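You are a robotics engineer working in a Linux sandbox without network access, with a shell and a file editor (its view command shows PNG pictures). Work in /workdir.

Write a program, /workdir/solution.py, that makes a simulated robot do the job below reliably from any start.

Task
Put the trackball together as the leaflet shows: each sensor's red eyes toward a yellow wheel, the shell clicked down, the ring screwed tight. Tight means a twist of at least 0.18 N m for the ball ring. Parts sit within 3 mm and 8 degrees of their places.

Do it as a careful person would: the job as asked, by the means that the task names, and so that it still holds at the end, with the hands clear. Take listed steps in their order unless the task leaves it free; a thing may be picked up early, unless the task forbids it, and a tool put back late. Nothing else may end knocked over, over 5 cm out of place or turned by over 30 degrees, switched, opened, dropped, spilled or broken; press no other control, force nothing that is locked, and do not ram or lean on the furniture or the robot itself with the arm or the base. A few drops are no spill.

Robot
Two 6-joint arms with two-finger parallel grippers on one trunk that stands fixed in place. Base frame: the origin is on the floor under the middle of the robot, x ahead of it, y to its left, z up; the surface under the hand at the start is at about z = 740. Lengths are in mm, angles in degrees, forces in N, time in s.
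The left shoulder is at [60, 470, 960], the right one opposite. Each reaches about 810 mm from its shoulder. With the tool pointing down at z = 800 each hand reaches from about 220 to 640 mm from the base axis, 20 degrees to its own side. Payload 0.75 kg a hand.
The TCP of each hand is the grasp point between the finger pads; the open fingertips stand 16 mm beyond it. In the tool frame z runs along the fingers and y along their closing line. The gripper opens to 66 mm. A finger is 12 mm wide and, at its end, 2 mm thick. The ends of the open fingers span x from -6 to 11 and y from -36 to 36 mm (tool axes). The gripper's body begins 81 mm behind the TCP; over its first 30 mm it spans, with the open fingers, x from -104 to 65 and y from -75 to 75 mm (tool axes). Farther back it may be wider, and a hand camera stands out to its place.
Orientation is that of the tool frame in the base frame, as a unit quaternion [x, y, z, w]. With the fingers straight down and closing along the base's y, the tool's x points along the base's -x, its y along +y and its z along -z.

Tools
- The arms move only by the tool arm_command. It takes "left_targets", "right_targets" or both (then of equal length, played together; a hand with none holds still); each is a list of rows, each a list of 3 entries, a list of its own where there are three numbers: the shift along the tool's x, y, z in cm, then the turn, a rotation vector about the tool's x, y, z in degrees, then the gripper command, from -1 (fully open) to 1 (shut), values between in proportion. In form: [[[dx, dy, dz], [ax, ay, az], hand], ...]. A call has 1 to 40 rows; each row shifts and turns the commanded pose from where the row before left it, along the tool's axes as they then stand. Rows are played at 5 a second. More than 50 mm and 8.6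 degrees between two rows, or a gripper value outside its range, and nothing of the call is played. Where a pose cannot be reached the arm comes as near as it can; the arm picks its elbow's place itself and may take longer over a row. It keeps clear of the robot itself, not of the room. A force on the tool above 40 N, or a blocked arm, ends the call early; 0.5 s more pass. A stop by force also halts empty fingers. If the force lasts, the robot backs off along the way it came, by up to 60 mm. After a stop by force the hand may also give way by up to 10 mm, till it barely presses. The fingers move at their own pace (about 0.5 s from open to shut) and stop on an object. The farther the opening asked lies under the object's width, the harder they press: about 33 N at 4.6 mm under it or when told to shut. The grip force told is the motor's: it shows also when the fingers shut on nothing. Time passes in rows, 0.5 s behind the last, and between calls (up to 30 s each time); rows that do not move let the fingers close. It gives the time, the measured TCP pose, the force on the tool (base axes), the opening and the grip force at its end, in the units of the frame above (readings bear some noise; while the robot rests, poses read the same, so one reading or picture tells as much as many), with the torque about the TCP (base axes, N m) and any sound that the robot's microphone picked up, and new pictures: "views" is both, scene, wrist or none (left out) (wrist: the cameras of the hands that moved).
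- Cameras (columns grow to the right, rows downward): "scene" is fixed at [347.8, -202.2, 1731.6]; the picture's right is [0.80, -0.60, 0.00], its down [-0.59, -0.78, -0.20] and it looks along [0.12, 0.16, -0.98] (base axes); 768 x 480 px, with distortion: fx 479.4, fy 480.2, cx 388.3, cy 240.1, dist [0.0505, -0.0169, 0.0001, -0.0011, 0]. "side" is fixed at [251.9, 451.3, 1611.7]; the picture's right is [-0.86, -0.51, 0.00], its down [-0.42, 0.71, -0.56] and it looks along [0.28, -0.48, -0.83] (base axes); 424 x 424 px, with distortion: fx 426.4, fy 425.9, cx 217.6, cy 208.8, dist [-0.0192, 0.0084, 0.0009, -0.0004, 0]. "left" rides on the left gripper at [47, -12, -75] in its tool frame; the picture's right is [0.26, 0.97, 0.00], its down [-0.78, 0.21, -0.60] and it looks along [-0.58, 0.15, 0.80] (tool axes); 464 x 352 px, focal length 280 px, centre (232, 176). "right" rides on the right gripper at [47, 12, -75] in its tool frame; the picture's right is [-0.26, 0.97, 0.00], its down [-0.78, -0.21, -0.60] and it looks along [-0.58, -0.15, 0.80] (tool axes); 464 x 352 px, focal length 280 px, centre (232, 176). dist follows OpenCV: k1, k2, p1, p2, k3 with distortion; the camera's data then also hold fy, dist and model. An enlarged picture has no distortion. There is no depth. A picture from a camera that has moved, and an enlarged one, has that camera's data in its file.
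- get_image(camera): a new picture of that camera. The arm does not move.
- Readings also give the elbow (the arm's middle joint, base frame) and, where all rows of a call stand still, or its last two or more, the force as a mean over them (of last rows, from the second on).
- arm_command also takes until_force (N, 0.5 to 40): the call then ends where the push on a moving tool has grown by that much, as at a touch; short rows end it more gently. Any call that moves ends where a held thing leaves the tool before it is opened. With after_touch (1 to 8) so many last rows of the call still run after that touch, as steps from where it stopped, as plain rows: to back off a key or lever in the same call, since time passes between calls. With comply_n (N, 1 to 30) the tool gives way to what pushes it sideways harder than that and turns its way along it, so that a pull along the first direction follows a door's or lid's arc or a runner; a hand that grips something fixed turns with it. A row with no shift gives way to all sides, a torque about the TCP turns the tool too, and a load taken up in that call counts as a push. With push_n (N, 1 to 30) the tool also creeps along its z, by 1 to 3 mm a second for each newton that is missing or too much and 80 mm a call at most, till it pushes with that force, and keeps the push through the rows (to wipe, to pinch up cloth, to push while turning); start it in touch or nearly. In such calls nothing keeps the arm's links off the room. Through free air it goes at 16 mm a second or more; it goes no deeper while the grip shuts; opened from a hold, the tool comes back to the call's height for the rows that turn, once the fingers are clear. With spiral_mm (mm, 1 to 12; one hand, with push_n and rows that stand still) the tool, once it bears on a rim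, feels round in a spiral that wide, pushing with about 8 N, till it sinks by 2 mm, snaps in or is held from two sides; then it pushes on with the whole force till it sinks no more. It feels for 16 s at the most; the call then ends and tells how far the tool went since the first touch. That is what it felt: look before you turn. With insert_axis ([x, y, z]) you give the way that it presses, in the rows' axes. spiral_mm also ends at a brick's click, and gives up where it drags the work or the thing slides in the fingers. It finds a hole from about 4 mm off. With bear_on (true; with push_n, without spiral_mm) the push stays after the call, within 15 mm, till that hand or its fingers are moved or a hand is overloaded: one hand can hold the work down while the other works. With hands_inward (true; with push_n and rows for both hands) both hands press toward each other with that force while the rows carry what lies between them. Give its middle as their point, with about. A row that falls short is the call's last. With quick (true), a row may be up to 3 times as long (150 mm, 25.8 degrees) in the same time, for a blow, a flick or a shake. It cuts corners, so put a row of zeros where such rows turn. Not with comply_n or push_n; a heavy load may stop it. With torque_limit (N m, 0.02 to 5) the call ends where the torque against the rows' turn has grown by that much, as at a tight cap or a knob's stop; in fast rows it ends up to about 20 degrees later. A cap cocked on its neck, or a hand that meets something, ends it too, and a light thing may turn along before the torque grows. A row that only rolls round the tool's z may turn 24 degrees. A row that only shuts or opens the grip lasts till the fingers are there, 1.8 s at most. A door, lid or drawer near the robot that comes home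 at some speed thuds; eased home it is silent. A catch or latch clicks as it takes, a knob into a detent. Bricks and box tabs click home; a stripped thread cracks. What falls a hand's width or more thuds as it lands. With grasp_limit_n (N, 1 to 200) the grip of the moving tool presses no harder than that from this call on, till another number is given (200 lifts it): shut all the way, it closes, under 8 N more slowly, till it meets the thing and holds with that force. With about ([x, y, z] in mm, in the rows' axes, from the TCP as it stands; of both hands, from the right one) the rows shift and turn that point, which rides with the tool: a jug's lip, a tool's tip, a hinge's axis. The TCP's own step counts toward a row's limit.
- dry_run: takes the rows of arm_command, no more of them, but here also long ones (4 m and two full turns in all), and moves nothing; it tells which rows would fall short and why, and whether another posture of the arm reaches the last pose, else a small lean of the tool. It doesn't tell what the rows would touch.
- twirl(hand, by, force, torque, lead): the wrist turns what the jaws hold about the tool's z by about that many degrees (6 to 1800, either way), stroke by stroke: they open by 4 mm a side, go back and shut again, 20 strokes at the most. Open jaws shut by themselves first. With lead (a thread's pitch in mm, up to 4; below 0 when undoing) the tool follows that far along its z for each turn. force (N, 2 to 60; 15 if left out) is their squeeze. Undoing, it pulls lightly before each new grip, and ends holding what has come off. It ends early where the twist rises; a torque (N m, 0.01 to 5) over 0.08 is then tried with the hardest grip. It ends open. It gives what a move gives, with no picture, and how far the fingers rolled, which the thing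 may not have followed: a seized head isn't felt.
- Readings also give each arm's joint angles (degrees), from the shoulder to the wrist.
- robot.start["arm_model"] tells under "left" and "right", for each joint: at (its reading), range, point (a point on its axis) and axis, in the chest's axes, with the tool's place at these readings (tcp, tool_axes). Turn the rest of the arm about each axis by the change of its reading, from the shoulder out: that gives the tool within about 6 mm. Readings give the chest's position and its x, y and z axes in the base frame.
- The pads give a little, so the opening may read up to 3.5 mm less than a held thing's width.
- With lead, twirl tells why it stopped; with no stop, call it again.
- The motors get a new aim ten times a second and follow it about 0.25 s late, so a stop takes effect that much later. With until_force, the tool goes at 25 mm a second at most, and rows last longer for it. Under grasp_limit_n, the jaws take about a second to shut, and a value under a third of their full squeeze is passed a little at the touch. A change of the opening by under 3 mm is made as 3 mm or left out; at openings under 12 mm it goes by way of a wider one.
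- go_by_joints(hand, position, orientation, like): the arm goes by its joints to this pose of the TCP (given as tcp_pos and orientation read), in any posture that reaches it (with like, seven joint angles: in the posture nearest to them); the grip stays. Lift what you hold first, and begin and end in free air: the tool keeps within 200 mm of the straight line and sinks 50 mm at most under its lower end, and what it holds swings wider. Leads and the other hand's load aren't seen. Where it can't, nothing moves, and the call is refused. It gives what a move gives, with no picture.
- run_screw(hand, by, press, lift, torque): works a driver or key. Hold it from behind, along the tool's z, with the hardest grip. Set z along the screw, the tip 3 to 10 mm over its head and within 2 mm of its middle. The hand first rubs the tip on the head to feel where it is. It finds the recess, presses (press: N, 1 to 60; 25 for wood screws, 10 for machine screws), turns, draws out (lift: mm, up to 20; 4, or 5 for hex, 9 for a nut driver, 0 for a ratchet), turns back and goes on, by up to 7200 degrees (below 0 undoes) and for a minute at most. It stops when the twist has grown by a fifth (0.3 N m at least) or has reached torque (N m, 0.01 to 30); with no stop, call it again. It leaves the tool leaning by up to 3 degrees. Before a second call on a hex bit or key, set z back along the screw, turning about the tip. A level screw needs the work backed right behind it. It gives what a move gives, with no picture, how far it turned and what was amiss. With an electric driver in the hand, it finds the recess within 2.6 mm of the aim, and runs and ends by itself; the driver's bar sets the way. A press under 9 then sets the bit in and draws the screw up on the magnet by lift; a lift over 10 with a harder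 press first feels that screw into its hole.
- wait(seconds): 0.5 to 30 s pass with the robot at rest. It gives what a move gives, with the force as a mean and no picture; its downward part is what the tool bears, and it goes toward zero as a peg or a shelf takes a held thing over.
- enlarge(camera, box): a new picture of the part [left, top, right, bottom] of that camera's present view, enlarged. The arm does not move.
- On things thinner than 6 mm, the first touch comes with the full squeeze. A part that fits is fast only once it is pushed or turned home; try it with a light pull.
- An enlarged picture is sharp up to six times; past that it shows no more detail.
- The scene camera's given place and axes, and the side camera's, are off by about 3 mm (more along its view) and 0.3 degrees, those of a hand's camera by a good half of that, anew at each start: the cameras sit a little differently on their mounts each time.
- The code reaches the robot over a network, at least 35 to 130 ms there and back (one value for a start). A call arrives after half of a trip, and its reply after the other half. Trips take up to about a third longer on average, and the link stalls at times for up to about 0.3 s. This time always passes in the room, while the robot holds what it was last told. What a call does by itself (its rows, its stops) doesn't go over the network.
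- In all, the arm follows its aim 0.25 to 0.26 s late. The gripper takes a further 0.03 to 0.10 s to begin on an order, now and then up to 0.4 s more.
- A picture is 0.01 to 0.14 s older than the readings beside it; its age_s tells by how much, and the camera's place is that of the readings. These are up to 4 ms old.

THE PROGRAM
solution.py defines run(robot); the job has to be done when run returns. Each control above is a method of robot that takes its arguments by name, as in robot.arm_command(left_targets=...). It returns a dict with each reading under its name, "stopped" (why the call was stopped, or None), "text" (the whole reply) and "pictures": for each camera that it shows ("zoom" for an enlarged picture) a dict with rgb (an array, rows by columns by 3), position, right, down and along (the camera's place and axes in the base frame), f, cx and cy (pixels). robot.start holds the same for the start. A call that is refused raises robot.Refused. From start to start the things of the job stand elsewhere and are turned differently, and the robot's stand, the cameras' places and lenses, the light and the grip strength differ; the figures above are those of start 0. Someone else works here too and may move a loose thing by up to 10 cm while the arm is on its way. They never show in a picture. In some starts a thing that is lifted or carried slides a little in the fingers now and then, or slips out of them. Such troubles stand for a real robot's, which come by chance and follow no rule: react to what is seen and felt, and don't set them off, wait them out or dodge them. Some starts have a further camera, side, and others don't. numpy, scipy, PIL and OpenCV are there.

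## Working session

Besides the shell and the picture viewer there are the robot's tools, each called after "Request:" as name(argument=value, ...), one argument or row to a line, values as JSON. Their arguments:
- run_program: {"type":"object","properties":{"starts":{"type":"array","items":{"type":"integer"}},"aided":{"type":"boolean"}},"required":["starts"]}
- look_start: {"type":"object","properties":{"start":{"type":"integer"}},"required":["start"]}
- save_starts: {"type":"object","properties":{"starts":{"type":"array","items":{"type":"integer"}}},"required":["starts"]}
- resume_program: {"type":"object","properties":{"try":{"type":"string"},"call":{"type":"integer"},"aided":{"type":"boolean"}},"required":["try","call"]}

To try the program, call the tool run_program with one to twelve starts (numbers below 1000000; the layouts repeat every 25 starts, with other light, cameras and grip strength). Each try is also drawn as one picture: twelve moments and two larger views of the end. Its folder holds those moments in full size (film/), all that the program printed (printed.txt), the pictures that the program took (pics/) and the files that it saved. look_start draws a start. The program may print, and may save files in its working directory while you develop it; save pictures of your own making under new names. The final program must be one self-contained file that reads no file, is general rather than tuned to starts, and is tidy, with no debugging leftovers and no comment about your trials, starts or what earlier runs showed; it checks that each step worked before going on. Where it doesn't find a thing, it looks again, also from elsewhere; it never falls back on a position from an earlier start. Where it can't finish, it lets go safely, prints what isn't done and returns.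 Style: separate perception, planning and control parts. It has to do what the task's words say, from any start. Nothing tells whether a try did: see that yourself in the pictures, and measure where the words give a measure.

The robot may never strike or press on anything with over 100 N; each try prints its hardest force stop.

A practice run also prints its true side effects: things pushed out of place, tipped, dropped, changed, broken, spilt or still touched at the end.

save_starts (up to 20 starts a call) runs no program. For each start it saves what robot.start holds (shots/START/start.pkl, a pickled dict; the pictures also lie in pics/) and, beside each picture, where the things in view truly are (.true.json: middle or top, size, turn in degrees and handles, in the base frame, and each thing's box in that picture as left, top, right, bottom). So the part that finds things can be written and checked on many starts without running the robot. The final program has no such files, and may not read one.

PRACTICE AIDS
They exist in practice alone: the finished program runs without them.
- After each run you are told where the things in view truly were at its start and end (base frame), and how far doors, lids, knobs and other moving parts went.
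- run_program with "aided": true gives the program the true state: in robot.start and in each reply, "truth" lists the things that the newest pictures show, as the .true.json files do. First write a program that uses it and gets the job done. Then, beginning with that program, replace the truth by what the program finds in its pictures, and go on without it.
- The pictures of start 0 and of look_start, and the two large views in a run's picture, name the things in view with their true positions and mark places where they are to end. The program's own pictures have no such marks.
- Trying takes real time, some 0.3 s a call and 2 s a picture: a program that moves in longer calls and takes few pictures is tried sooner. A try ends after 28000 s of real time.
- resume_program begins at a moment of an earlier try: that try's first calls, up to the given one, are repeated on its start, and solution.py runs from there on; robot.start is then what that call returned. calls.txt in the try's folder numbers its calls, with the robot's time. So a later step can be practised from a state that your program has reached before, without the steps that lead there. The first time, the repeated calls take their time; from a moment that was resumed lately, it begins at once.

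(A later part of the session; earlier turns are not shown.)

Request:
run_program(
  starts=[5,7,20,19,4,22],
)

```text
start 5: the program ran to its end; ended at 429 s after 243 calls; force stops 0; side effects: none; picture: runs/049_start5/film.png
truly, at the start (base frame, mm): trackball base middle [486.0, 16.0, 752.0], turned 9.0 degrees; encoder roller middle [434.0, 276.0, 752.0], turned -159.0 degrees; sensor board middle [574.0, 159.0, 762.0], turned -84.0 degrees; encoder roller middle [383.0, 174.0, 748.0], turned -38.0 degrees; sensor board middle [500.0, 151.0, 762.0], turned -84.0 degrees; idler roller middle [525.0, 234.0, 756.0], turned 18.0 degrees; tracker ball middle [574.0, -210.0, 769.0], turned 10.0 degrees; trackball shell middle [435.0, -166.0, 766.0], turned 91.0 degrees; ball ring middle [459.0, -274.0, 755.0], turned -155.0 degrees; shell holder middle [531.0, -197.0, 754.0], turned -83.0 degrees; roller holder middle [537.0, 208.0, 754.0], turned -84.0 degrees
truly, at the end (base frame, mm): trackball base middle [298.0, 27.0, 752.0], turned 8.0 degrees; encoder roller middle [434.0, 275.0, 752.0], turned -160.0 degrees; sensor board middle [324.0, 0.0, 760.0], turned 98.0 degrees; encoder roller middle [383.0, 174.0, 748.0], turned -38.0 degrees; sensor board middle [250.0, 55.0, 760.0], turned 8.0 degrees; idler roller middle [525.0, 234.0, 756.0], turned 19.0 degrees; tracker ball middle [574.0, -210.0, 769.0], turned 10.0 degrees; trackball shell middle [435.0, -166.0, 766.0], turned 91.0 degrees; ball ring middle [459.0, -274.0, 755.0], turned -155.0 degrees
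Setback: forced.
Setback: forced.
The trackball is assembled.

start 7: the program ran to its end; ended at 645 s after 371 calls; force stops 0; side effects: none; picture: runs/049_start7/film.png
truly, at the start (base frame, mm): trackball base middle [551.0, -22.0, 752.0], turned -98.0 degrees; encoder roller middle [582.0, 232.0, 758.0], turned 88.0 degrees; sensor board middle [552.0, 118.0, 762.0], turned -90.0 degrees; encoder roller middle [518.0, 208.0, 763.0], turned -90.0 degrees; sensor board middle [478.0, 118.0, 762.0], turned -90.0 degrees; idler roller middle [440.0, 75.0, 751.0], turned 65.0 degrees; tracker ball middle [567.0, -313.0, 773.0], turned -77.0 degrees; trackball shell middle [478.0, -202.0, 766.0], turned 152.0 degrees; ball ring middle [445.0, -354.0, 753.0], turned -5.0 degrees; shell holder middle [516.0, -251.0, 754.0], turned -77.0 degrees; roller holder middle [520.0, 170.0, 754.0], turned -90.0 degrees
truly, at the end (base frame, mm): trackball base middle [281.0, 31.0, 752.0], turned -81.0 degrees; encoder roller middle [583.0, 232.0, 758.0], turned 88.0 degrees; sensor board middle [254.0, 4.0, 760.0], turned 9.0 degrees; encoder roller middle [518.0, 208.0, 763.0], turned -90.0 degrees; sensor board middle [308.0, 79.0, 760.0], turned -81.0 degrees; idler roller middle [445.0, 71.0, 749.0], turned 56.0 degrees; tracker ball middle [567.0, -313.0, 773.0], turned -77.0 degrees; trackball shell middle [478.0, -202.0, 766.0], turned 152.0 degrees; ball ring middle [445.0, -354.0, 753.0], turned -5.0 degrees
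Setback: the right arm was stopped in row 6 (right hand): the held thing left the tool; the commanded pose is now the measured one.
Setback: the right arm was stopped in row 3 (right hand): the held thing left the tool; the commanded pose is now the measured one.
Setback: the right arm was stopped in row 6 (right hand): the held thing left the tool; the commanded pose is now the measured one.
Setback: forced.
Setback: forced.
The trackball is assembled.

start 20: the program ran to its end; ended at 1669 s after 914 calls; force stops 0; side effects: none; picture: runs/049_start20/film.png
truly, at the start (base frame, mm): trackball base middle [439.0, 23.0, 752.0], turned -171.0 degrees; encoder roller middle [469.0, 116.0, 748.0], turned -2.0 degrees; sensor board middle [577.0, 166.0, 762.0], turned -93.0 degrees; encoder roller middle [552.0, 396.0, 748.0], turned -52.0 degrees; sensor board middle [503.0, 170.0, 762.0], turned -93.0 degrees; idler roller middle [520.0, 234.0, 756.0], turned -75.0 degrees; tracker ball middle [544.0, -283.0, 773.0], turned -102.0 degrees; trackball shell middle [497.0, -147.0, 766.0], turned -15.0 degrees; ball ring middle [454.0, -308.0, 753.0], turned 167.0 degrees; shell holder middle [524.0, -205.0, 754.0], turned -102.0 degrees; roller holder middle [548.0, 220.0, 754.0], turned -93.0 degrees
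truly, at the end (base frame, mm): trackball base middle [297.0, 43.0, 752.0], turned -168.0 degrees; encoder roller middle [469.0, 116.0, 748.0], turned -2.0 degrees; sensor board middle [578.0, 164.0, 760.0], turned -93.0 degrees; encoder roller middle [552.0, 396.0, 748.0], turned -52.0 degrees; sensor board middle [346.0, 18.0, 760.0], turned -168.0 degrees; idler roller middle [523.0, 234.0, 756.0], turned -75.0 degrees; tracker ball middle [544.0, -283.0, 773.0], turned -102.0 degrees; trackball shell middle [497.0, -147.0, 766.0], turned -15.0 degrees; ball ring middle [454.0, -308.0, 753.0], turned 167.0 degrees
Setback: forced.
Setback: forced.
Setback: the sensor is not where it was.
Setback: the sensor is not where it was.
Setback: the sensor is not where it was.
Setback: the sensor is not where it was.
Setback: the sensor is not where it was.
Setback: the sensor is not where it was.
Setback: the sensor is not where it was.
Setback: the sensor is not where it was.
Setback: the sensor is not where it was.
Setback: the sensor is not where it was.
Setback: the sensor is not where it was.
Setback: the sensor is not where it was.
Setback: the sensor is not where it was.
Setback: the sensor is not where it was.
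Setback: the sensor is not where it was.
Setback: the sensor is not where it was.
Setback: the sensor is not where it was.
Setback: the sensor is not where it was.
Setback: the sensor is not where it was.
Setback: the sensor is not where it was.
Setback: the sensor is not where it was.
Setback: the sensor is not where it was.
Setback: the sensor is not where it was.
Not done: the sensor is not fitted; the ring is not tight.

start 19: the program ran to its end; ended at 1755 s after 889 calls; force stops 0; side effects: none; picture: runs/049_start19/film.png
truly, at the start (base frame, mm): trackball base middle [569.0, -24.0, 752.0], turned 103.0 degrees; encoder roller middle [453.0, 281.0, 748.0], turned -5.0 degrees; sensor board middle [573.0, 120.0, 762.0], turned -80.0 degrees; encoder roller middle [505.0, 143.0, 758.0], turned -161.0 degrees; sensor board middle [500.0, 107.0, 762.0], turned -80.0 degrees; idler roller middle [534.0, 56.0, 746.0], turned -27.0 degrees; tracker ball middle [566.0, -293.0, 769.0], turned 5.0 degrees; trackball shell middle [494.0, -179.0, 766.0], turned 76.0 degrees; ball ring middle [465.0, -348.0, 755.0], turned -138.0 degrees; shell holder middle [520.0, -250.0, 754.0], turned -90.0 degrees; roller holder middle [532.0, 166.0, 754.0], turned -80.0 degrees
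truly, at the end (base frame, mm): trackball base middle [315.0, 33.0, 752.0], turned 86.0 degrees; encoder roller middle [453.0, 281.0, 748.0], turned -5.0 degrees; sensor board middle [570.0, 132.0, 756.0], turned 88.0 degrees; encoder roller middle [482.0, 178.0, 758.0], turned -134.0 degrees; sensor board middle [277.0, -8.0, 760.0], turned 86.0 degrees; idler roller middle [534.0, 56.0, 746.0], turned -27.0 degrees; tracker ball middle [566.0, -293.0, 769.0], turned 5.0 degrees; trackball shell middle [494.0, -179.0, 766.0], turned 76.0 degrees; ball ring middle [465.0, -348.0, 755.0], turned -138.0 degrees
Setback: forced.
Setback: forced.
Setback: the sensor does not go into its seat.
Setback: the sensor is not where it was.
Setback: the sensor is not where it was.
Setback: the sensor is not where it was.
Setback: the sensor is not where it was.
Setback: the sensor is not where it was.
Setback: the sensor is not where it was.
Setback: the sensor is not where it was.
Setback: the sensor is not where it was.
Setback: the sensor is not where it was.
Setback: the sensor is not where it was.
Setback: the sensor is not where it was.
Setback: the sensor is not where it was.
Setback: the sensor is not where it was.
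Setback: the sensor is not where it was.
Setback: the sensor is not where it was.
Setback: the sensor is not where it was.
Setback: the sensor is not where it was.
Setback: the sensor is not where it was.
Setback: the sensor is not where it was.
Setback: the sensor is not where it was.
Setback: the sensor is not where it was.
Setback: the sensor is not where it was.
Not done: the sensor is not fitted; the ring is not tight.

start 4: the program ran to its end; ended at 1923 s after 1043 calls; force stops 0; side effects: none; picture: runs/049_start4/film.png
truly, at the start (base frame, mm): trackball base middle [496.0, -30.0, 752.0], turned -99.0 degrees; encoder roller middle [550.0, 197.0, 758.0], turned 80.0 degrees; sensor board middle [552.0, 118.0, 762.0], turned -90.0 degrees; encoder roller middle [425.0, 209.0, 752.0], turned 134.0 degrees; sensor board middle [478.0, 118.0, 762.0], turned -90.0 degrees; idler roller middle [466.0, 170.0, 756.0], turned -27.0 degrees; tracker ball middle [478.0, -303.0, 769.0], turned 11.0 degrees; trackball shell middle [512.0, -209.0, 766.0], turned -83.0 degrees; ball ring middle [497.0, -370.0, 754.0], turned -161.0 degrees; shell holder middle [524.0, -253.0, 754.0], turned -83.0 degrees; roller holder middle [520.0, 170.0, 754.0], turned -90.0 degrees
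truly, at the end (base frame, mm): trackball base middle [283.0, 38.0, 752.0], turned -102.0 degrees; encoder roller middle [550.0, 197.0, 758.0], turned 80.0 degrees; sensor board middle [527.0, 133.0, 753.0], turned 152.0 degrees; encoder roller middle [425.0, 209.0, 752.0], turned 134.0 degrees; sensor board middle [326.0, 73.0, 760.0], turned -102.0 degrees; idler roller middle [467.0, 170.0, 756.0], turned -27.0 degrees; tracker ball middle [478.0, -303.0, 769.0], turned 11.0 degrees; trackball shell middle [512.0, -209.0, 766.0], turned -83.0 degrees; ball ring middle [497.0, -370.0, 754.0], turned -161.0 degrees
Setback: forced.
Setback: forced.
Setback: the left arm was stopped in row 25 (left hand): the held thing left the tool; the commanded pose is now the measured one.
Setback: the sensor is not where it was.
Setback: the sensor is not where it was.
Setback: the sensor is not where it was.
Setback: the sensor is not where it was.
Setback: the sensor is not where it was.
Setback: the sensor is not where it was.
Setback: the sensor is not where it was.
Setback: the sensor is not where it was.
Setback: the sensor is not where it was.
Setback: the sensor is not where it was.
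Setback: the sensor is not where it was.
Setback: the sensor is not where it was.
Setback: the sensor is not where it was.
Setback: the sensor is not where it was.
Setback: the sensor is not where it was.
Setback: the sensor is not where it was.
Setback: the sensor is not where it was.
Setback: the sensor is not where it was.
Setback: the sensor is not where it was.
Setback: the sensor is not where it was.
Setback: the sensor is not where it was.
Setback: the sensor is not where it was.
Not done: the sensor is not fitted; the ring is not tight.

start 22: the program ran to its end; ended at 518 s after 295 calls; force stops 0; side effects: none; picture: runs/049_start22/film.png
truly, at the start (base frame, mm): trackball base middle [510.0, 41.0, 752.0], turned 119.0 degrees; encoder roller middle [515.0, 258.0, 763.0], turned -90.0 degrees; sensor board middle [502.0, 168.0, 762.0], turned -90.0 degrees; encoder roller middle [449.0, 280.0, 758.0], turned -78.0 degrees; sensor board middle [428.0, 168.0, 762.0], turned -90.0 degrees; idler roller middle [324.0, 292.0, 746.0], turned 93.0 degrees; tracker ball middle [475.0, -252.0, 769.0], turned -118.0 degrees; trackball shell middle [402.0, -130.0, 764.0], turned 166.0 degrees; ball ring middle [381.0, -289.0, 753.0], turned 116.0 degrees; shell holder middle [470.0, -200.0, 754.0], turned -90.0 degrees; roller holder middle [470.0, 220.0, 754.0], turned -90.0 degrees; trackball leaflet middle [725.0, 100.0, 873.0], turned -91.0 degrees
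truly, at the end (base frame, mm): trackball base middle [315.0, 44.0, 752.0], turned 114.0 degrees; encoder roller middle [514.0, 258.0, 763.0], turned -90.0 degrees; sensor board middle [301.0, -10.0, 760.0], turned 114.0 degrees; encoder roller middle [449.0, 279.0, 758.0], turned -78.0 degrees; sensor board middle [334.0, 76.0, 760.0], turned -156.0 degrees; idler roller middle [324.0, 292.0, 746.0], turned 93.0 degrees; tracker ball middle [475.0, -252.0, 769.0], turned -118.0 degrees; trackball shell middle [402.0, -130.0, 764.0], turned 166.0 degrees; ball ring middle [381.0, -289.0, 753.0], turned 116.0 degrees; roller holder middle [470.0, 219.0, 754.0], turned -90.0 degrees; shell holder middle [470.0, -200.0, 754.0], turned -90.0 degrees
Setback: the grip on the base failed.
Setback: the left arm was stopped in row 5 (left hand): the held thing left the tool; the commanded pose is now the measured one.
Setback: forced.
Setback: forced.
The trackball is assembled.
```

```bash
cd /workdir && for s in 4 20; do echo == $s; awk '/TEST lean/{n++} n>=2' runs/049_start$s/log.txt | cut -c1-190 | head -48; done
```

```text
== 4
 285 TEST lean (0, -8)
 285 Setback: forced.
 298 survey scene shell(509 -213 748;-83)4.4 base(280 32 740;-102)2.0 leaflet(704 47 740;-87)1.9 roller h(516 165 739;-90)1.6 shell ho(521 -256 739;-83)3.5 ball(473 -307 769;1)2.5 ring(496 -
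 298 stand [548.2 114.7 760.9 | 0.0 -0.0 yaw -89.9]
 309 Setback: the left arm was stopped in row 25 (left hand): the held thing left the tool; the commanded pose is now the measured one.
 319 survey scene shell(509 -213 748;-83)4.5 base(280 32 740;-102)2.0 leaflet(704 44 740;-87)1.9 roller h(516 165 739;-90)1.6 shell ho(521 -256 739;-83)3.5 ball(473 -307 769;3)2.5 ring(496 -
 329   see#28 base r30 s0.83 l1.00 /4 n378 (-2.88 0.30 0.34 | -0.1 0.2 -0.2)
 329    base [280.4 32.9 740.0 | 0.0 -0.0 yaw -101.9] [-0.4  -0.74  0.62  3.7  -0.57  2.48]
 339   see#29 roller holder r16 s0.81 l0.96 /1 n358 (1.28 1.30 1.48 | -0.3 -0.6 0.3)
 339   see#30 sensor r18 s0.28 l0.00 /9 n119 (4.81 -16.49 12.04 | -12.3 3.6 179.0)
 339 Setback: the sensor is not where it was.
 349 survey scene shell(509 -213 748;-83)4.5 base(280 32 740;-102)2.0 leaflet(704 47 740;-87)1.9 roller h(516 165 739;-90)1.6 shell ho(521 -256 739;-83)3.5 ball(473 -307 769;2)2.5 ring(495 -
 360   see#31 base r30 s0.81 l1.00 /3 n369 (-2.69 -0.64 -0.82 | 0.1 0.4 -0.2)
 360    base [279.6 32.6 740.0 | 0.0 0.0 yaw -101.8] [-0.32 -0.78  0.63  3.74 -0.62  2.6 ]
 369   see#32 roller holder r16 s0.81 l0.92 /2 n369 (5.56 2.95 1.00 | -0.5 -0.6 -0.3)
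 369   see#33 sensor r18 s0.39 l0.28 /9 n150 (6.69 -6.16 -4.14 | 8.9 -3.0 -177.0)
 369 Setback: the sensor is not where it was.
 378 survey scene shell(509 -213 748;-83)4.4 base(280 32 740;-102)2.0 leaflet(704 44 740;-87)1.9 roller h(516 165 739;-90)1.6 shell ho(521 -256 739;-83)3.5 ball(473 -307 769;3)2.5 ring(496 -
 388   see#34 base r30 s0.83 l1.00 /3 n375 (-4.64 -0.90 -0.10 | 0.2 0.4 0.1)
 388    base [279.1 34.1 740.0 | 0.0 0.0 yaw -101.8] [-0.35 -1.01  1.08  3.74 -0.77  2.49]
 398   see#35 roller holder r16 s0.79 l0.99 /1 n352 (3.04 0.15 1.07 | -0.3 0.3 0.1)
 398   see#36 sensor r18 s0.40 l0.12 /9 n159 (12.07 15.31 5.65 | 0.6 -0.1 6.9)
 398 Setback: the sensor is not where it was.
 408 survey scene shell(509 -213 748;-83)4.5 base(280 32 740;-102)2.0 leaflet(704 47 740;-87)1.9 roller h(516 165 739;-90)1.6 shell ho(521 -256 739;-83)3.5 ball(473 -307 769;2)2.5 ring(496 -
 419   see#37 base r30 s0.79 l1.00 /3 n362 (-3.42 -0.55 0.01 | 0.0 -0.0 -0.2)
 419    base [279.6 34.3 740.0 | 0.0 0.0 yaw -101.9] [-0.42 -1.04  1.14  3.79 -0.84  2.47]
 428   see#38 roller holder r16 s0.84 l0.97 /1 n379 (1.80 1.13 0.88 | -0.4 0.4 0.3)
 428   see#39 sensor r18 s0.16 l0.00 /9 n61 (18.77 -14.87 15.00 | 7.6 -2.3 -173.8)
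 428 Setback: the sensor is not where it was.
 437 survey scene shell(509 -213 748;-83)4.4 base(280 32 740;-102)2.0 leaflet(704 47 740;-87)1.9 roller h(516 165 739;-90)1.6 shell ho(521 -256 739;-83)3.5 ball(473 -307 769;3)2.5 ring(495 -
 448   see#40 base r30 s0.80 l1.00 /3 n362 (-1.79 6.41 0.73 | 0.2 -0.2 -0.2)
 448    base [282.3 34.1 740.0 | 0.1 -0.0 yaw -101.8] [ 1.77 -0.28  0.38 -4.24 -0.6  -5.52]
 458   see#41 shell holder r16 s0.91 l1.00 /3 n214 (-4.04 5.67 -2.96 | 0.3 -0.1 -0.2)
 458   see#42 sensor r18 s0.18 l0.00 /9 n86 (0.89 5.62 2.82 | -5.6 -1.0 179.1)
 458 Setback: the sensor is not where it was.
 468 survey scene shell(509 -213 748;-83)4.5 base(280 32 740;-102)2.0 leaflet(704 47 740;-87)1.9 roller h(516 165 739;-90)1.6 shell ho(521 -256 739;-83)3.5 ball(473 -307 769;2)2.5 ring(496 -
 479   see#43 base r30 s0.81 l1.00 /3 n366 (-3.05 -0.87 0.20 | 0.1 -0.2 -0.1)
 479    base [279.2 34.6 740.0 | 0.1 0.0 yaw -101.8] [-0.41 -1.11  1.29  3.81 -0.92  2.44]
 488   see#44 roller holder r16 s0.82 l0.93 /2 n367 (4.34 2.36 1.17 | -0.6 -0.7 -0.3)
 488   see#45 sensor r18 s0.31 l0.27 /9 n132 (6.24 -5.96 -0.01 | 4.0 -7.0 171.2)
 488 Setback: the sensor is not where it was.
 497 survey scene shell(509 -213 748;-83)4.4 base(280 32 740;-102)2.0 leaflet(704 47 740;-87)1.9 roller h(516 165 739;-90)1.6 shell ho(521 -256 739;-83)3.5 ball(473 -307 769;1)2.5 ring(497 -
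 509   see#46 base r30 s0.78 l0.89 /3 n361 (-6.20 -1.80 0.34 | 0.3 0.2 0.0)
 509    base [278.5 36.0 740.0 | 0.1 0.1 yaw -101.9] [-0.37 -1.09  1.34  3.74 -0.81  2.37]
 509   see#47 sensor r4 s0.33 l0.00 /7 n113 (-0.05 -3.34 2.11 | 1.2 3.4 0.6)
 509   see#48 sensor r12 s0.17 l0.83 /9 n60 (-13.90 8.56 -0.48 | 1.6 -4.0 0.0)
 516   see#49 base r12 s0.86 l1.00 /1 n390 (0.67 0.27 -0.41 | 0.1 0.2 -0.2)
 516    base [278.3 35.1 739.9 | -0.1 0.1 yaw -102.0] [-0.4  -1.1   1.3   3.87 -0.76  2.28]
== 20
 276 TEST lean (-3, 4)
 276 Setback: forced.
 286 survey scene shell(495 -145 748;-16)4.1 base(296 43 740;-168)2.4 base(274 142 738;12)0.4 leaflet(698 -127 740;-96)1.5 roller h(548 220 740;-93)2.0 shell ho(524 -203 741;-102)2.7 ball(54
 286 stand [577.0 168.4 761.7 | 0.0 -0.0 yaw -92.9]
 298   see#27 roller holder r16 s0.76 l1.00 /3 n343 (-1.67 -3.81 -3.07 | -0.7 0.9 -0.9)
 300   see#28 roller holder r16 s0.70 l1.00 /1 n321 (-0.16 0.11 0.25 | 0.2 -0.2 -0.0)
 300   see#29 sensor r5 s0.88 l0.93 /9 n183 (0.28 -0.15 0.48 | -0.9 -1.6 0.3)
 300    stance 8 (0.00 0.00 0.00 | -0.0 -0.0 0.0)
 303    settled 1 (-0.61 -0.18 0.84 | -0.1 -0.1 -0.1)
 305       sink (5.43 -1.65 -11.40 | 0.2 -0.1 0.1) lag 3.2 [-1.1  0.9  2.9]
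 306       sink (4.44 -1.08 -7.14 | 0.3 0.1 -0.0) lag 2.9 [-4.5  1.6  3.6]
 308       sink (3.76 -0.83 -4.58 | 0.3 0.1 -0.1) lag 4.3 [-3.6  0.6  2.9]
 309       sink (3.87 -1.14 -4.08 | 0.3 0.2 0.1) lag 7.9 [-7.   3.3  8.2]
 309    down (1.65 0.97 2.40 | 0.3 -0.2 0.1)
 324   see#30 base r30 s0.83 l0.89 /2 n377 (0.68 5.40 3.59 | 0.8 -0.4 0.3)
 324    base [296.2 41.3 740.5 | 0.2 0.1 yaw -167.8] [-0.36  0.36 -0.64 -0.29  1.56  1.58]
 335   see#31 roller holder r16 s0.84 l0.84 /1 n372 (0.17 -1.23 -3.86 | -0.2 -0.4 -0.1)
 335   see#32 sensor r18 s0.37 l0.37 /9 n129 (2.01 0.23 0.81 | 4.7 -0.5 2.0)
 335 Setback: the sensor is not where it was.
 346 survey scene shell(495 -145 748;-16)4.1 base(296 43 740;-168)2.4 base(275 142 741;12)0.4 leaflet(698 -127 740;-96)1.6 roller h(548 220 740;-93)1.9 shell ho(524 -203 741;-102)2.7 ball(54
 357   see#33 base r30 s0.81 l0.89 /3 n368 (-1.39 2.69 3.31 | 0.1 0.2 -0.1)
 357    base [296.2 42.2 740.0 | 0.0 -0.0 yaw -167.8] [-0.34  0.3  -0.4  -0.38  1.46  1.59]
 367   see#34 roller holder r16 s0.79 l0.84 /1 n349 (-3.92 -3.17 -4.24 | -0.4 0.7 -0.0)
 367   see#35 sensor r18 s0.39 l0.43 /9 n111 (5.28 -2.86 -3.90 | 2.2 -0.5 -0.6)
 367 Setback: the sensor is not where it was.
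 377 survey scene shell(495 -145 748;-16)4.1 base(296 43 740;-168)2.4 base(274 142 738;12)0.4 leaflet(698 -127 740;-96)1.6 roller h(548 220 739;-93)1.9 shell ho(524 -203 741;-102)2.7 ball(54
 388   see#36 base r30 s0.81 l0.85 /2 n370 (0.64 5.25 3.48 | 0.8 -0.2 -0.0)
 388    base [296.1 42.7 740.1 | 0.0 -0.0 yaw -167.9] [-0.27  0.23 -0.3  -0.59  1.52  1.8 ]
 398   see#37 roller holder r16 s0.77 l0.60 /1 n333 (-3.42 -2.34 -1.91 | -0.3 -0.1 0.1)
 398   see#38 sensor r18 s0.38 l0.00 /9 n155 (2.30 -3.68 3.59 | -10.9 2.2 166.5)
 398 Setback: the sensor is not where it was.
 408 survey scene shell(495 -145 748;-16)4.1 base(296 43 740;-168)2.4 base(274 142 738;12)0.4 leaflet(698 -127 740;-96)1.6 roller h(548 220 740;-93)1.9 shell ho(524 -203 741;-102)2.7 ball(54
 420   see#39 base r30 s0.75 l0.84 /2 n337 (1.55 5.12 1.89 | 0.6 0.5 -0.3)
 420    base [294.7 42.1 740.0 | -0.0 -0.0 yaw -167.8] [-0.39  0.27 -0.44 -0.4   1.96  1.69]
 420   see#40 sensor r4 s0.28 l0.00 /7 n129 (-3.46 2.71 -4.64 | -0.5 2.7 0.2)
 420   see#41 sensor r12 s0.30 l0.68 /9 n109 (-13.31 9.32 -4.63 | -0.4 -1.1 -0.1)
 429   see#42 base r12 s0.80 l0.83 /1 n363 (-1.84 -2.23 0.64 | -0.2 -0.0 0.1)
 429    base [296.2 43.8 740.1 | -0.0 -0.1 yaw -167.7] [-0.39  0.3  -0.39 -0.34  1.72  1.67]
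 429   see#43 sensor r10 s0.86 l0.00 /9 n385 (-0.10 -8.41 3.41 | 0.6 0.1 -0.2)
 444   see#44 sensor r18 s0.36 l0.00 /9 n143 (3.33 -21.39 7.19 | 19.6 5.0 -176.6)
 444 Setback: the sensor is not where it was.
 454 survey scene shell(495 -145 748;-16)4.1 base(296 43 740;-168)2.4 base(274 142 738;12)0.4 leaflet(698 -124 740;-96)1.6 roller h(548 220 740;-93)1.9 shell ho(524 -203 741;-102)2.7 ball(54
 467   see#45 base r30 s0.83 l0.86 /4 n373 (-5.26 3.54 -5.13 | 2.8 3.3 3.0)
 467    base [293.1 45.8 740.7 | -0.1 0.1 yaw -167.8] [-0.99 -0.5  -0.38  4.21  0.46  0.75]
 467   see#46 sensor r4 s0.39 l0.00 /7 n178 (-7.17 -1.82 2.26 | 0.9 7.1 0.1)
 467   see#47 sensor r12 s0.21 l0.79 /9 n89 (-11.04 -7.16 -2.55 | -1.3 -6.1 -0.2)
 476   see#48 base r12 s0.83 l0.97 /1 n374 (-1.20 -0.57 0.18 | 0.1 0.0 -0.1)
 476    base [293.6 46.9 740.1 | -0.0 0.1 yaw -167.9] [-1.01 -0.46 -0.31  4.37  0.34  0.67]
```

```bash
cd /workdir && for s in 19; do echo == $s; awk '/TEST lean/{n++} n>=2' runs/049_start$s/log.txt | grep -v "  sink" | cut -c1-190 | head -70; done
```

```text
== 19
 303 TEST lean (0, -8)
 303 Setback: forced.
 312 survey scene shell(500 -178 748;77)4.2 base(320 35 741;86)2.4 leaflet(686 -172 740;-99)1.4 roller h(540 167 740;-79)1.9 shell ho(525 -248 741;-90)2.5 ball(572 -292 769;-3)2.5 ring(471 -
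 312 stand [580.6 123.4 761.8 | -0.0 -0.0 yaw -79.3]
 324   see#29 roller holder r16 s0.74 l1.00 /1 n337 (-0.59 -1.20 -0.94 | -0.1 0.5 -0.1)
 326   see#30 roller holder r16 s0.68 l1.00 /1 n318 (-0.27 0.23 0.05 | -0.0 0.1 -0.0)
 326   see#31 sensor r5 s0.92 l0.90 /9 n329 (-0.03 -0.04 0.10 | -0.3 0.0 -0.0)
 326    stance 8 (0.00 0.00 0.00 | -0.0 0.0 -0.0)
 332    settled 3 (0.41 0.43 -0.01 | -0.1 0.2 0.1)
 335    down (0.59 0.31 9.53 | 0.2 -0.4 -0.1)
 336   see#32 roller holder r16 s0.73 l1.00 /1 n341 (0.12 0.09 0.10 | 0.0 -0.2 -0.1)
 336   see#33 sensor r5 s0.92 l0.90 /9 n318 (0.24 -0.65 -0.24 | -0.7 -0.2 -0.8)
 336    stance 8 (0.00 0.00 0.00 | -0.0 -0.0 0.0)
 341    settled 2 (0.07 -0.32 0.21 | -0.2 -0.0 0.3)
 344    down (1.38 1.42 10.66 | 0.4 -0.5 -0.2)
 345   see#34 roller holder r16 s0.72 l1.00 /1 n333 (0.20 0.10 0.19 | -0.1 -0.0 0.1)
 345   see#35 sensor r5 s0.92 l0.91 /9 n318 (0.05 -0.01 -0.25 | -0.1 -0.0 -0.1)
 345    stance 8 (0.00 0.00 0.00 | 0.0 0.0 -0.0)
 349    settled 2 (-0.14 0.43 -0.31 | -0.0 -0.0 0.1)
 356    down (2.06 -0.24 4.12 | -0.0 -0.5 -0.0)
 357   see#36 roller holder r16 s0.68 l1.00 /1 n318 (-3.15 -1.99 1.78 | -0.1 -1.2 -0.1)
 357   see#37 sensor r5 s0.93 l0.95 /9 n295 (0.50 -0.19 -3.21 | -1.0 -1.3 -0.2)
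 357    stance 8 (0.00 0.00 0.00 | 0.0 0.0 0.0)
 367    settled 4 (-0.20 -0.10 -0.22 | -0.1 -0.1 0.1)
 371    down (0.40 1.42 5.60 | 0.4 -0.4 -0.1)
 373   see#38 roller holder r16 s0.63 l1.00 /3 n293 (-6.18 -2.12 -1.97 | 0.0 1.4 0.2)
 373   see#39 sensor r5 s0.97 l0.94 /9 n365 (-0.28 -0.05 0.76 | -1.1 1.2 0.1)
 373    stance 8 (0.00 0.00 0.00 | 0.0 0.0 0.0)
 377    settled 2 (0.46 0.47 -0.55 | -0.2 -0.1 0.0)
 380    down (0.93 1.20 9.85 | 0.0 -0.2 -0.1)
 382   see#40 roller holder r16 s0.72 l1.00 /1 n330 (0.32 0.37 -0.01 | 0.2 -0.1 -0.1)
 382   see#41 sensor r5 s0.96 l0.94 /9 n361 (0.00 -0.03 0.02 | -0.2 -0.0 -0.0)
 382    stance 8 (0.00 0.00 0.00 | -0.0 0.0 -0.0)
 384    settled 1 (0.35 0.06 -1.39 | -0.1 -0.1 0.2)
 389    down (1.68 0.22 9.22 | 0.2 -0.4 0.1)
 389 Setback: the sensor does not go into its seat.
 398 survey scene shell(500 -178 748;77)4.2 base(320 35 741;86)2.4 leaflet(686 -169 740;-99)1.4 roller h(535 175 740;-79)1.9 shell ho(525 -248 741;-90)2.5 ball(572 -292 769;4)2.5 ring(471 -3
 398 stand [575.3 131.3 761.5 | -0.0 -0.0 yaw -79.3]
 410   see#42 roller holder r16 s0.74 l1.00 /1 n338 (1.86 1.01 0.29 | 0.0 0.2 0.1)
 412   see#43 roller holder r16 s0.70 l1.00 /2 n314 (0.23 0.29 0.10 | -0.0 0.0 -0.1)
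 412   see#44 sensor r5 s0.97 l0.95 /9 n353 (0.04 0.14 -1.43 | 0.4 -0.0 -0.3)
 412    stance 8 (0.00 0.00 0.00 | 0.0 -0.0 -0.0)
 426    settled 7 (0.43 -0.64 -0.79 | 0.3 0.1 -0.1)
 431    down (1.12 1.53 7.57 | 0.2 -0.6 0.3)
 432   see#45 roller holder r16 s0.72 l1.00 /1 n326 (0.16 -0.03 0.03 | 0.0 -0.0 0.0)
 432   see#46 sensor r5 s0.78 l0.98 /9 n277 (-2.27 0.24 -0.01 | 3.0 11.2 0.2)
 432    stance 16 (0.00 0.00 0.00 | -0.0 -0.0 -0.0)
 437    settled 2 (-0.13 0.07 -0.45 | -0.1 -0.1 0.0)
 442    down (1.63 2.82 7.34 | 0.5 -0.5 -0.1)
 443   see#47 roller holder r16 s0.76 l1.00 /1 n318 (0.43 -0.06 0.11 | 0.3 -0.3 0.1)
 443   see#48 sensor r5 s0.98 l0.95 /9 n360 (2.48 -0.16 -0.47 | -1.1 -11.3 -0.2)
 443    stance 11 (0.00 0.00 0.00 | 0.0 0.0 0.0)
 449    settled 3 (0.61 -0.08 -0.16 | -0.1 0.2 0.1)
 454    down (2.28 0.25 5.65 | 0.0 -0.4 -0.1)
 456   see#49 roller holder r16 s0.72 l1.00 /1 n330 (-0.59 -0.24 -0.34 | -0.4 0.2 -0.0)
 456   see#50 sensor r5 s0.79 l0.96 /9 n300 (-2.48 0.64 3.95 | 1.3 12.1 0.0)
 456    stance 22 (0.00 0.00 0.00 | 0.0 0.0 0.0)
 469    settled 7 (0.93 -0.20 -0.47 | 0.1 0.1 0.1)
 475    down (0.62 1.61 3.47 | 0.1 -0.3 -0.1)
 477   see#51 roller holder r16 s0.70 l1.00 /2 n303 (-1.09 -0.98 0.41 | 0.5 -0.4 -0.2)
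 477   see#52 sensor r5 s0.89 l0.96 /9 n370 (3.64 -1.03 -4.77 | -0.4 -12.2 0.0)
 477    stance 11 (0.00 0.00 0.00 | 0.0 -0.0 -0.0)
 485    settled 4 (-0.57 -0.21 0.88 | -0.1 -0.1 -0.2)
 492    down (-1.72 2.12 -3.20 | 0.0 0.1 0.3)
 508   see#53 base r30 s0.79 l1.00 /2 n358 (-4.22 -3.11 0.98 | -0.1 0.4 0.5)
 508    base [321.9 33.0 740.1 | -0.1 0.0 yaw 86.3] [-1.38 -0.33 -0.12  2.55 -0.27  1.16]
 518   see#54 roller holder r16 s0.78 l0.93 /1 n351 (-2.61 -1.47 -1.17 | -0.6 0.7 -0.3)
 518   see#55 sensor r18 s0.62 l0.06 /9 n219 (-5.64 2.19 4.07 | 2.4 -1.1 179.9)
 518 Setback: the sensor is not where it was.
 527 survey scene shell(500 -178 748;77)4.3 base(320 35 741;86)2.4 leaflet(686 -172 740;-99)1.4 roller h(533 176 740;-80)1.9 shell ho(525 -248 741;-90)2.5 ball(572 -292 769;4)2.5 ring(471 -3
```

```bash
cd /workdir && awk '/pick sensor/{n++} n>=3' runs/049_start4/log.txt | cut -c1-190 | head -24; grep -n "" runs/049_start4/calls.txt | awk -F'[: ]+' '1' | sed -n 150,185p | cut -c1-220; ls runs/049_start4 | head -20
```

```text
 241 pick sensor left [551.3 112.7 770.0 | -7.1 0.8 yaw -89.5] cost 43 w 24.0 36 prog 1 tilt 9
 244   see#25 sensor r6 s0.65 l0.92 /7 n297 (-0.39 0.31 -1.17 | 0.1 5.5 -0.4)
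 255    settled 5 (-0.46 -0.53 0.23 | 0.1 -0.1 0.0)
 256       sink (0.28 -0.64 -10.15 | 0.2 -0.1 0.0) lag 1.4 [0.8 1.  1.3]
 258       sink (-0.14 -0.31 -6.68 | 0.2 -0.1 -0.0) lag 1.9 [-0.2 -0.1  2. ]
 260       sink (-1.22 0.84 -0.94 | -0.1 -0.2 -0.1) lag 0.1 [-8.8  7.2  2. ]
 261       sink (-1.02 0.07 0.79 | 0.1 -0.2 -0.1) lag -0.6 [ 5.8 -3.5  1.2]
 261    at (-1.02 0.07 0.79 | 0.1 -0.2 -0.1)
 262    width 22.8
 265    lifted [-0.19 -0.83 -1.24] [ 14.7 -11.1  -2.2]
 265   see#26 sensor r5 s0.77 l0.95 /9 n340 (2.48 -0.12 -3.09 | -1.3 -8.2 -0.5)
 265 seat sensor left
 285   see#27 base r12 s0.80 l0.89 /3 n369 (-2.41 -0.13 -0.20 | -0.0 -0.3 -0.2)
 285    base [278.9 35.6 739.9 | 0.1 0.0 yaw -102.2] [-0.54 -0.81  0.69  3.66 -0.32  2.2 ]
 285 TEST lean (0, -8)
 285 Setback: forced.
 298 survey scene shell(509 -213 748;-83)4.4 base(280 32 740;-102)2.0 leaflet(704 47 740;-87)1.9 roller h(516 165 739;-90)1.6 shell ho(521 -256 739;-83)3.5 ball(473 -307 769;1)2.5 ring(496 -
 298 stand [548.2 114.7 760.9 | 0.0 -0.0 yaw -89.9]
 309 Setback: the left arm was stopped in row 25 (left hand): the held thing left the tool; the commanded pose is now the measured one.
 319 survey scene shell(509 -213 748;-83)4.5 base(280 32 740;-102)2.0 leaflet(704 44 740;-87)1.9 roller h(516 165 739;-90)1.6 shell ho(521 -256 739;-83)3.5 ball(473 -307 769;3)2.5 ring(496 -
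 329   see#28 base r30 s0.83 l1.00 /4 n378 (-2.88 0.30 0.34 | -0.1 0.2 -0.2)
 329    base [280.4 32.9 740.0 | 0.0 -0.0 yaw -101.9] [-0.4  -0.74  0.62  3.7  -0.57  2.48]
 339   see#29 roller holder r16 s0.81 l0.96 /1 n358 (1.28 1.30 1.48 | -0.3 -0.6 0.3)
 339   see#30 sensor r18 s0.28 l0.00 /9 n119 (4.81 -16.49 12.04 | -12.3 3.6 179.0)
150:150 265.4 s arm_command
151:151 265.6 s enlarge
152:152 268.3 s arm_command
153:153 276.9 s arm_command
154:154 282.7 s arm_command
155:155 285.0 s arm_command
156:156 285.1 s enlarge
157:157 287.4 s arm_command
158:158 296.1 s arm_command
159:159 297.1 s arm_command
160:160 297.9 s go_by_joints
161:161 298.8 s go_by_joints
162:162 298.9 s enlarge
163:163 299.0 s enlarge
164:164 299.1 s enlarge
165:165 299.3 s enlarge
166:166 299.4 s enlarge
167:167 299.5 s enlarge
168:168 309.5 s arm_command
169:169 310.7 s arm_command
170:170 312.1 s arm_command
171:171 317.7 s arm_command
172:172 318.6 s go_by_joints
173:173 319.4 s go_by_joints
174:174 319.5 s enlarge
175:175 319.7 s enlarge
176:176 319.8 s enlarge
177:177 319.9 s enlarge
178:178 320.0 s enlarge
179:179 320.2 s enlarge
180:180 327.8 s arm_command
181:181 329.6 s arm_command
182:182 329.8 s enlarge
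183:183 332.1 s arm_command
184:184 337.3 s arm_command
185:185 339.6 s arm_command
calls.txt
film
film.png
log.txt
pics
printed.txt
see_001.pkl
see_002.pkl
see_003.pkl
see_004.pkl
see_005.pkl
see_006.pkl
see_007.pkl
see_008.pkl
see_009.pkl
see_010.pkl
see_011.pkl
see_012.pkl
see_013.pkl
see_014.pkl
```

```bash
cd /workdir && for r in 046_start116 048_start127 048_start128; do grep -B9 -A8 "left the tool" runs/$r/log.txt | cut -c1-170; echo; done
```

```text
 448   see#60 shell r6 s0.93 l1.00 /1 n267 (0.39 0.16 0.24 | 0.2 -0.4 0.0)
 450    settled 1 (0.04 -0.68 1.33 | -0.0 0.1 -0.2)
 452       sink (-0.85 0.00 -4.82 | -0.3 -0.1 -0.0) lag 2.2 [0.7 0.5 3.2]
 454       sink (-0.26 0.21 -0.45 | -0.4 -0.1 -0.0) lag 1.8 [1.1 1.4 2.3]
 454    at (-0.26 0.21 -0.45 | -0.4 -0.1 -0.0)
 455    width 43.7
 458    lifted [-0.45 -1.05 -3.25] [-1.  -1.8 -4.9]
 458   see#61 shell r5 s0.89 l1.00 /1 n227 (0.25 -0.12 -0.17 | -0.1 -0.1 -0.1)
 458 seat shell right
 462 Setback: the right arm was stopped in row 1 (right hand): the held thing left the tool; the commanded pose is now the measured one.
 471 survey scene shell(467 -132 748;-55)4.5 base(286 33 740;-105)1.7 leaflet(686 26 740;-98)2.0 roller h(474 214 739;-99)1.9 shell ho(523 -205 739;-97)2.9 ball(551 -282 
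 483   see#62 base r30 s0.81 l0.73 /3 n369 (-3.08 5.43 0.21 | 0.0 -0.1 -0.3)
 483    base [288.0 35.0 740.0 | 0.1 -0.0 yaw -104.6] [ 0.48 -0.18 -0.08 -0.35  0.22 -1.91]
 485   see#63 base r12 s0.88 l0.73 /2 n398 (-0.68 -0.12 -0.04 | -0.1 0.2 0.2)
 485    base [288.1 35.6 740.0 | -0.0 -0.1 yaw -104.5] [ 0.51 -0.18 -0.09 -0.41  0.26 -1.87]
 494   see#64 shell r18 s0.95 l1.00 /3 n284 (2.37 7.00 -0.41 | 1.4 -6.0 -0.0)
 494 pick shell right [474.5 -130.1 747.8 | 6.0 1.4 yaw -54.6] cost 3 w 45.4 58 prog 1 tilt 6
 496   see#65 shell r6 s0.92 l1.00 /1 n261 (0.16 0.14 -0.01 | 0.1 -0.3 -0.0)

 512    settled 1 (-0.49 0.65 -0.43 | -0.2 -0.1 0.0)
 513       sink (-0.00 -0.20 -4.13 | 0.0 -0.1 -0.0) lag -0.3 [-2.4 -2.6  2. ]
 515       sink (-0.10 0.30 -0.21 | -0.2 -0.0 -0.0) lag -0.2 [1.3 2.4 2.5]
 515    at (-0.10 0.30 -0.21 | -0.2 -0.0 -0.0)
 516    width 44.0
 519    lifted [-0.49 -0.09 -4.36] [ 2.4  2.4 -5.1]
 519   see#68 shell r5 s0.88 l0.96 /1 n175 (0.09 -0.12 0.21 | -0.1 -0.0 0.1)
 519 seat shell right
 530   see#69 shell r5 s0.90 l0.99 /1 n183 (0.02 -0.04 0.02 | -0.1 0.0 0.0)
 538 Setback: the right arm was stopped in row 6 (right hand): the held thing left the tool; the commanded pose is now the measured one.
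 549 survey scene shell(287 23 748;-82)3.4 leaflet(695 -94 740;-88)1.8 roller h(493 223 740;-93)1.3 shell ho(520 -196 740;-90)6.2 ball(556 -271 768;2)2.5 ring(485 -301 75
 564   see#70 shell r18 s0.91 l1.00 /1 n233 (1.23 1.56 0.99 | -0.3 0.3 -0.1)
 564 pick shell left [288.4 22.1 749.0 | -0.3 -0.3 yaw -81.8] cost 70 w 45.4 58 prog 0 tilt 0
 566   see#71 shell r6 s0.90 l1.00 /1 n212 (0.16 -0.06 0.10 | 0.2 -0.2 0.2)
 575    settled 4 (0.81 -0.29 0.72 | -0.0 -0.1 -0.1)
 576       sink (0.74 -0.53 -4.49 | -0.0 -0.1 -0.1) lag 1.2 [-0.4  0.2  3.5]
 578       sink (0.36 -0.13 -0.29 | -0.0 -0.4 -0.0) lag 1.0 [-0.2 -0.9  2.5]
 578    at (0.36 -0.13 -0.29 | -0.0 -0.4 -0.0)

 500   see#60 shell r18 s0.93 l0.98 /3 n259 (6.01 2.89 0.52 | -0.3 0.6 0.6)
 500    rested 0.6224373666101428 [493.9 -139.5 750.2 | -0.6 -0.3 yaw 42.2]
 500 pick shell right [494.1 -139.2 750.1 | -0.5 -0.3 yaw 42.2] cost 0 w 45.4 58 prog 1 tilt 1
 503   see#61 shell r6 s0.90 l0.99 /1 n224 (0.20 0.02 -0.57 | 0.1 0.2 -0.0)
 507    settled 2 (-0.23 -0.35 -1.25 | 0.2 -0.1 -0.1)
 509       sink (-0.08 -0.11 -4.75 | 0.2 -0.0 -0.1) lag -0.5 [0.4 0.1 2.3]
 510       sink (0.18 -0.26 -0.24 | 0.2 0.1 -0.1) lag -1.0 [-1.1 -0.7  2.9]
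 510    at (0.18 -0.26 -0.24 | 0.2 0.1 -0.1)
 512    width 44.1
 515 Setback: the right arm was stopped in row 10 (right hand): the held thing left the tool; the commanded pose is now the measured one.
 526 survey scene shell(488 -143 748;42)4.3 base(287 25 740;-96)2.3 leaflet(668 -7 740;-98)2.0 roller h(524 214 740;-90)2.0 shell ho(514 -210 740;-96)3.2 ball(571 -283 76
 541   see#62 base r30 s0.83 l0.95 /3 n373 (-1.11 -0.57 0.98 | -0.0 0.0 0.8)
 541    base [287.5 25.6 740.0 | 0.0 -0.0 yaw -96.0] [ 0.46 -0.1   0.27 -1.07 -1.66 -0.53]
 543   see#63 base r12 s0.79 l0.96 /1 n367 (-0.17 0.08 0.30 | 0.1 -0.2 -0.0)
 543    base [287.6 26.2 740.1 | 0.1 0.1 yaw -96.0] [ 0.44 -0.09  0.28 -0.98 -1.76 -0.57]
 556   see#64 shell r18 s0.92 l0.99 /3 n265 (6.27 1.81 0.15 | -0.2 0.4 -0.1)
 556    rested 0.6214898123414514 [491.6 -137.9 750.2 | -0.4 -0.2 yaw 41.7]
 556 pick shell right [491.8 -137.6 750.1 | -0.3 -0.2 yaw 41.7] cost 0 w 45.4 58 prog 1 tilt 0
```

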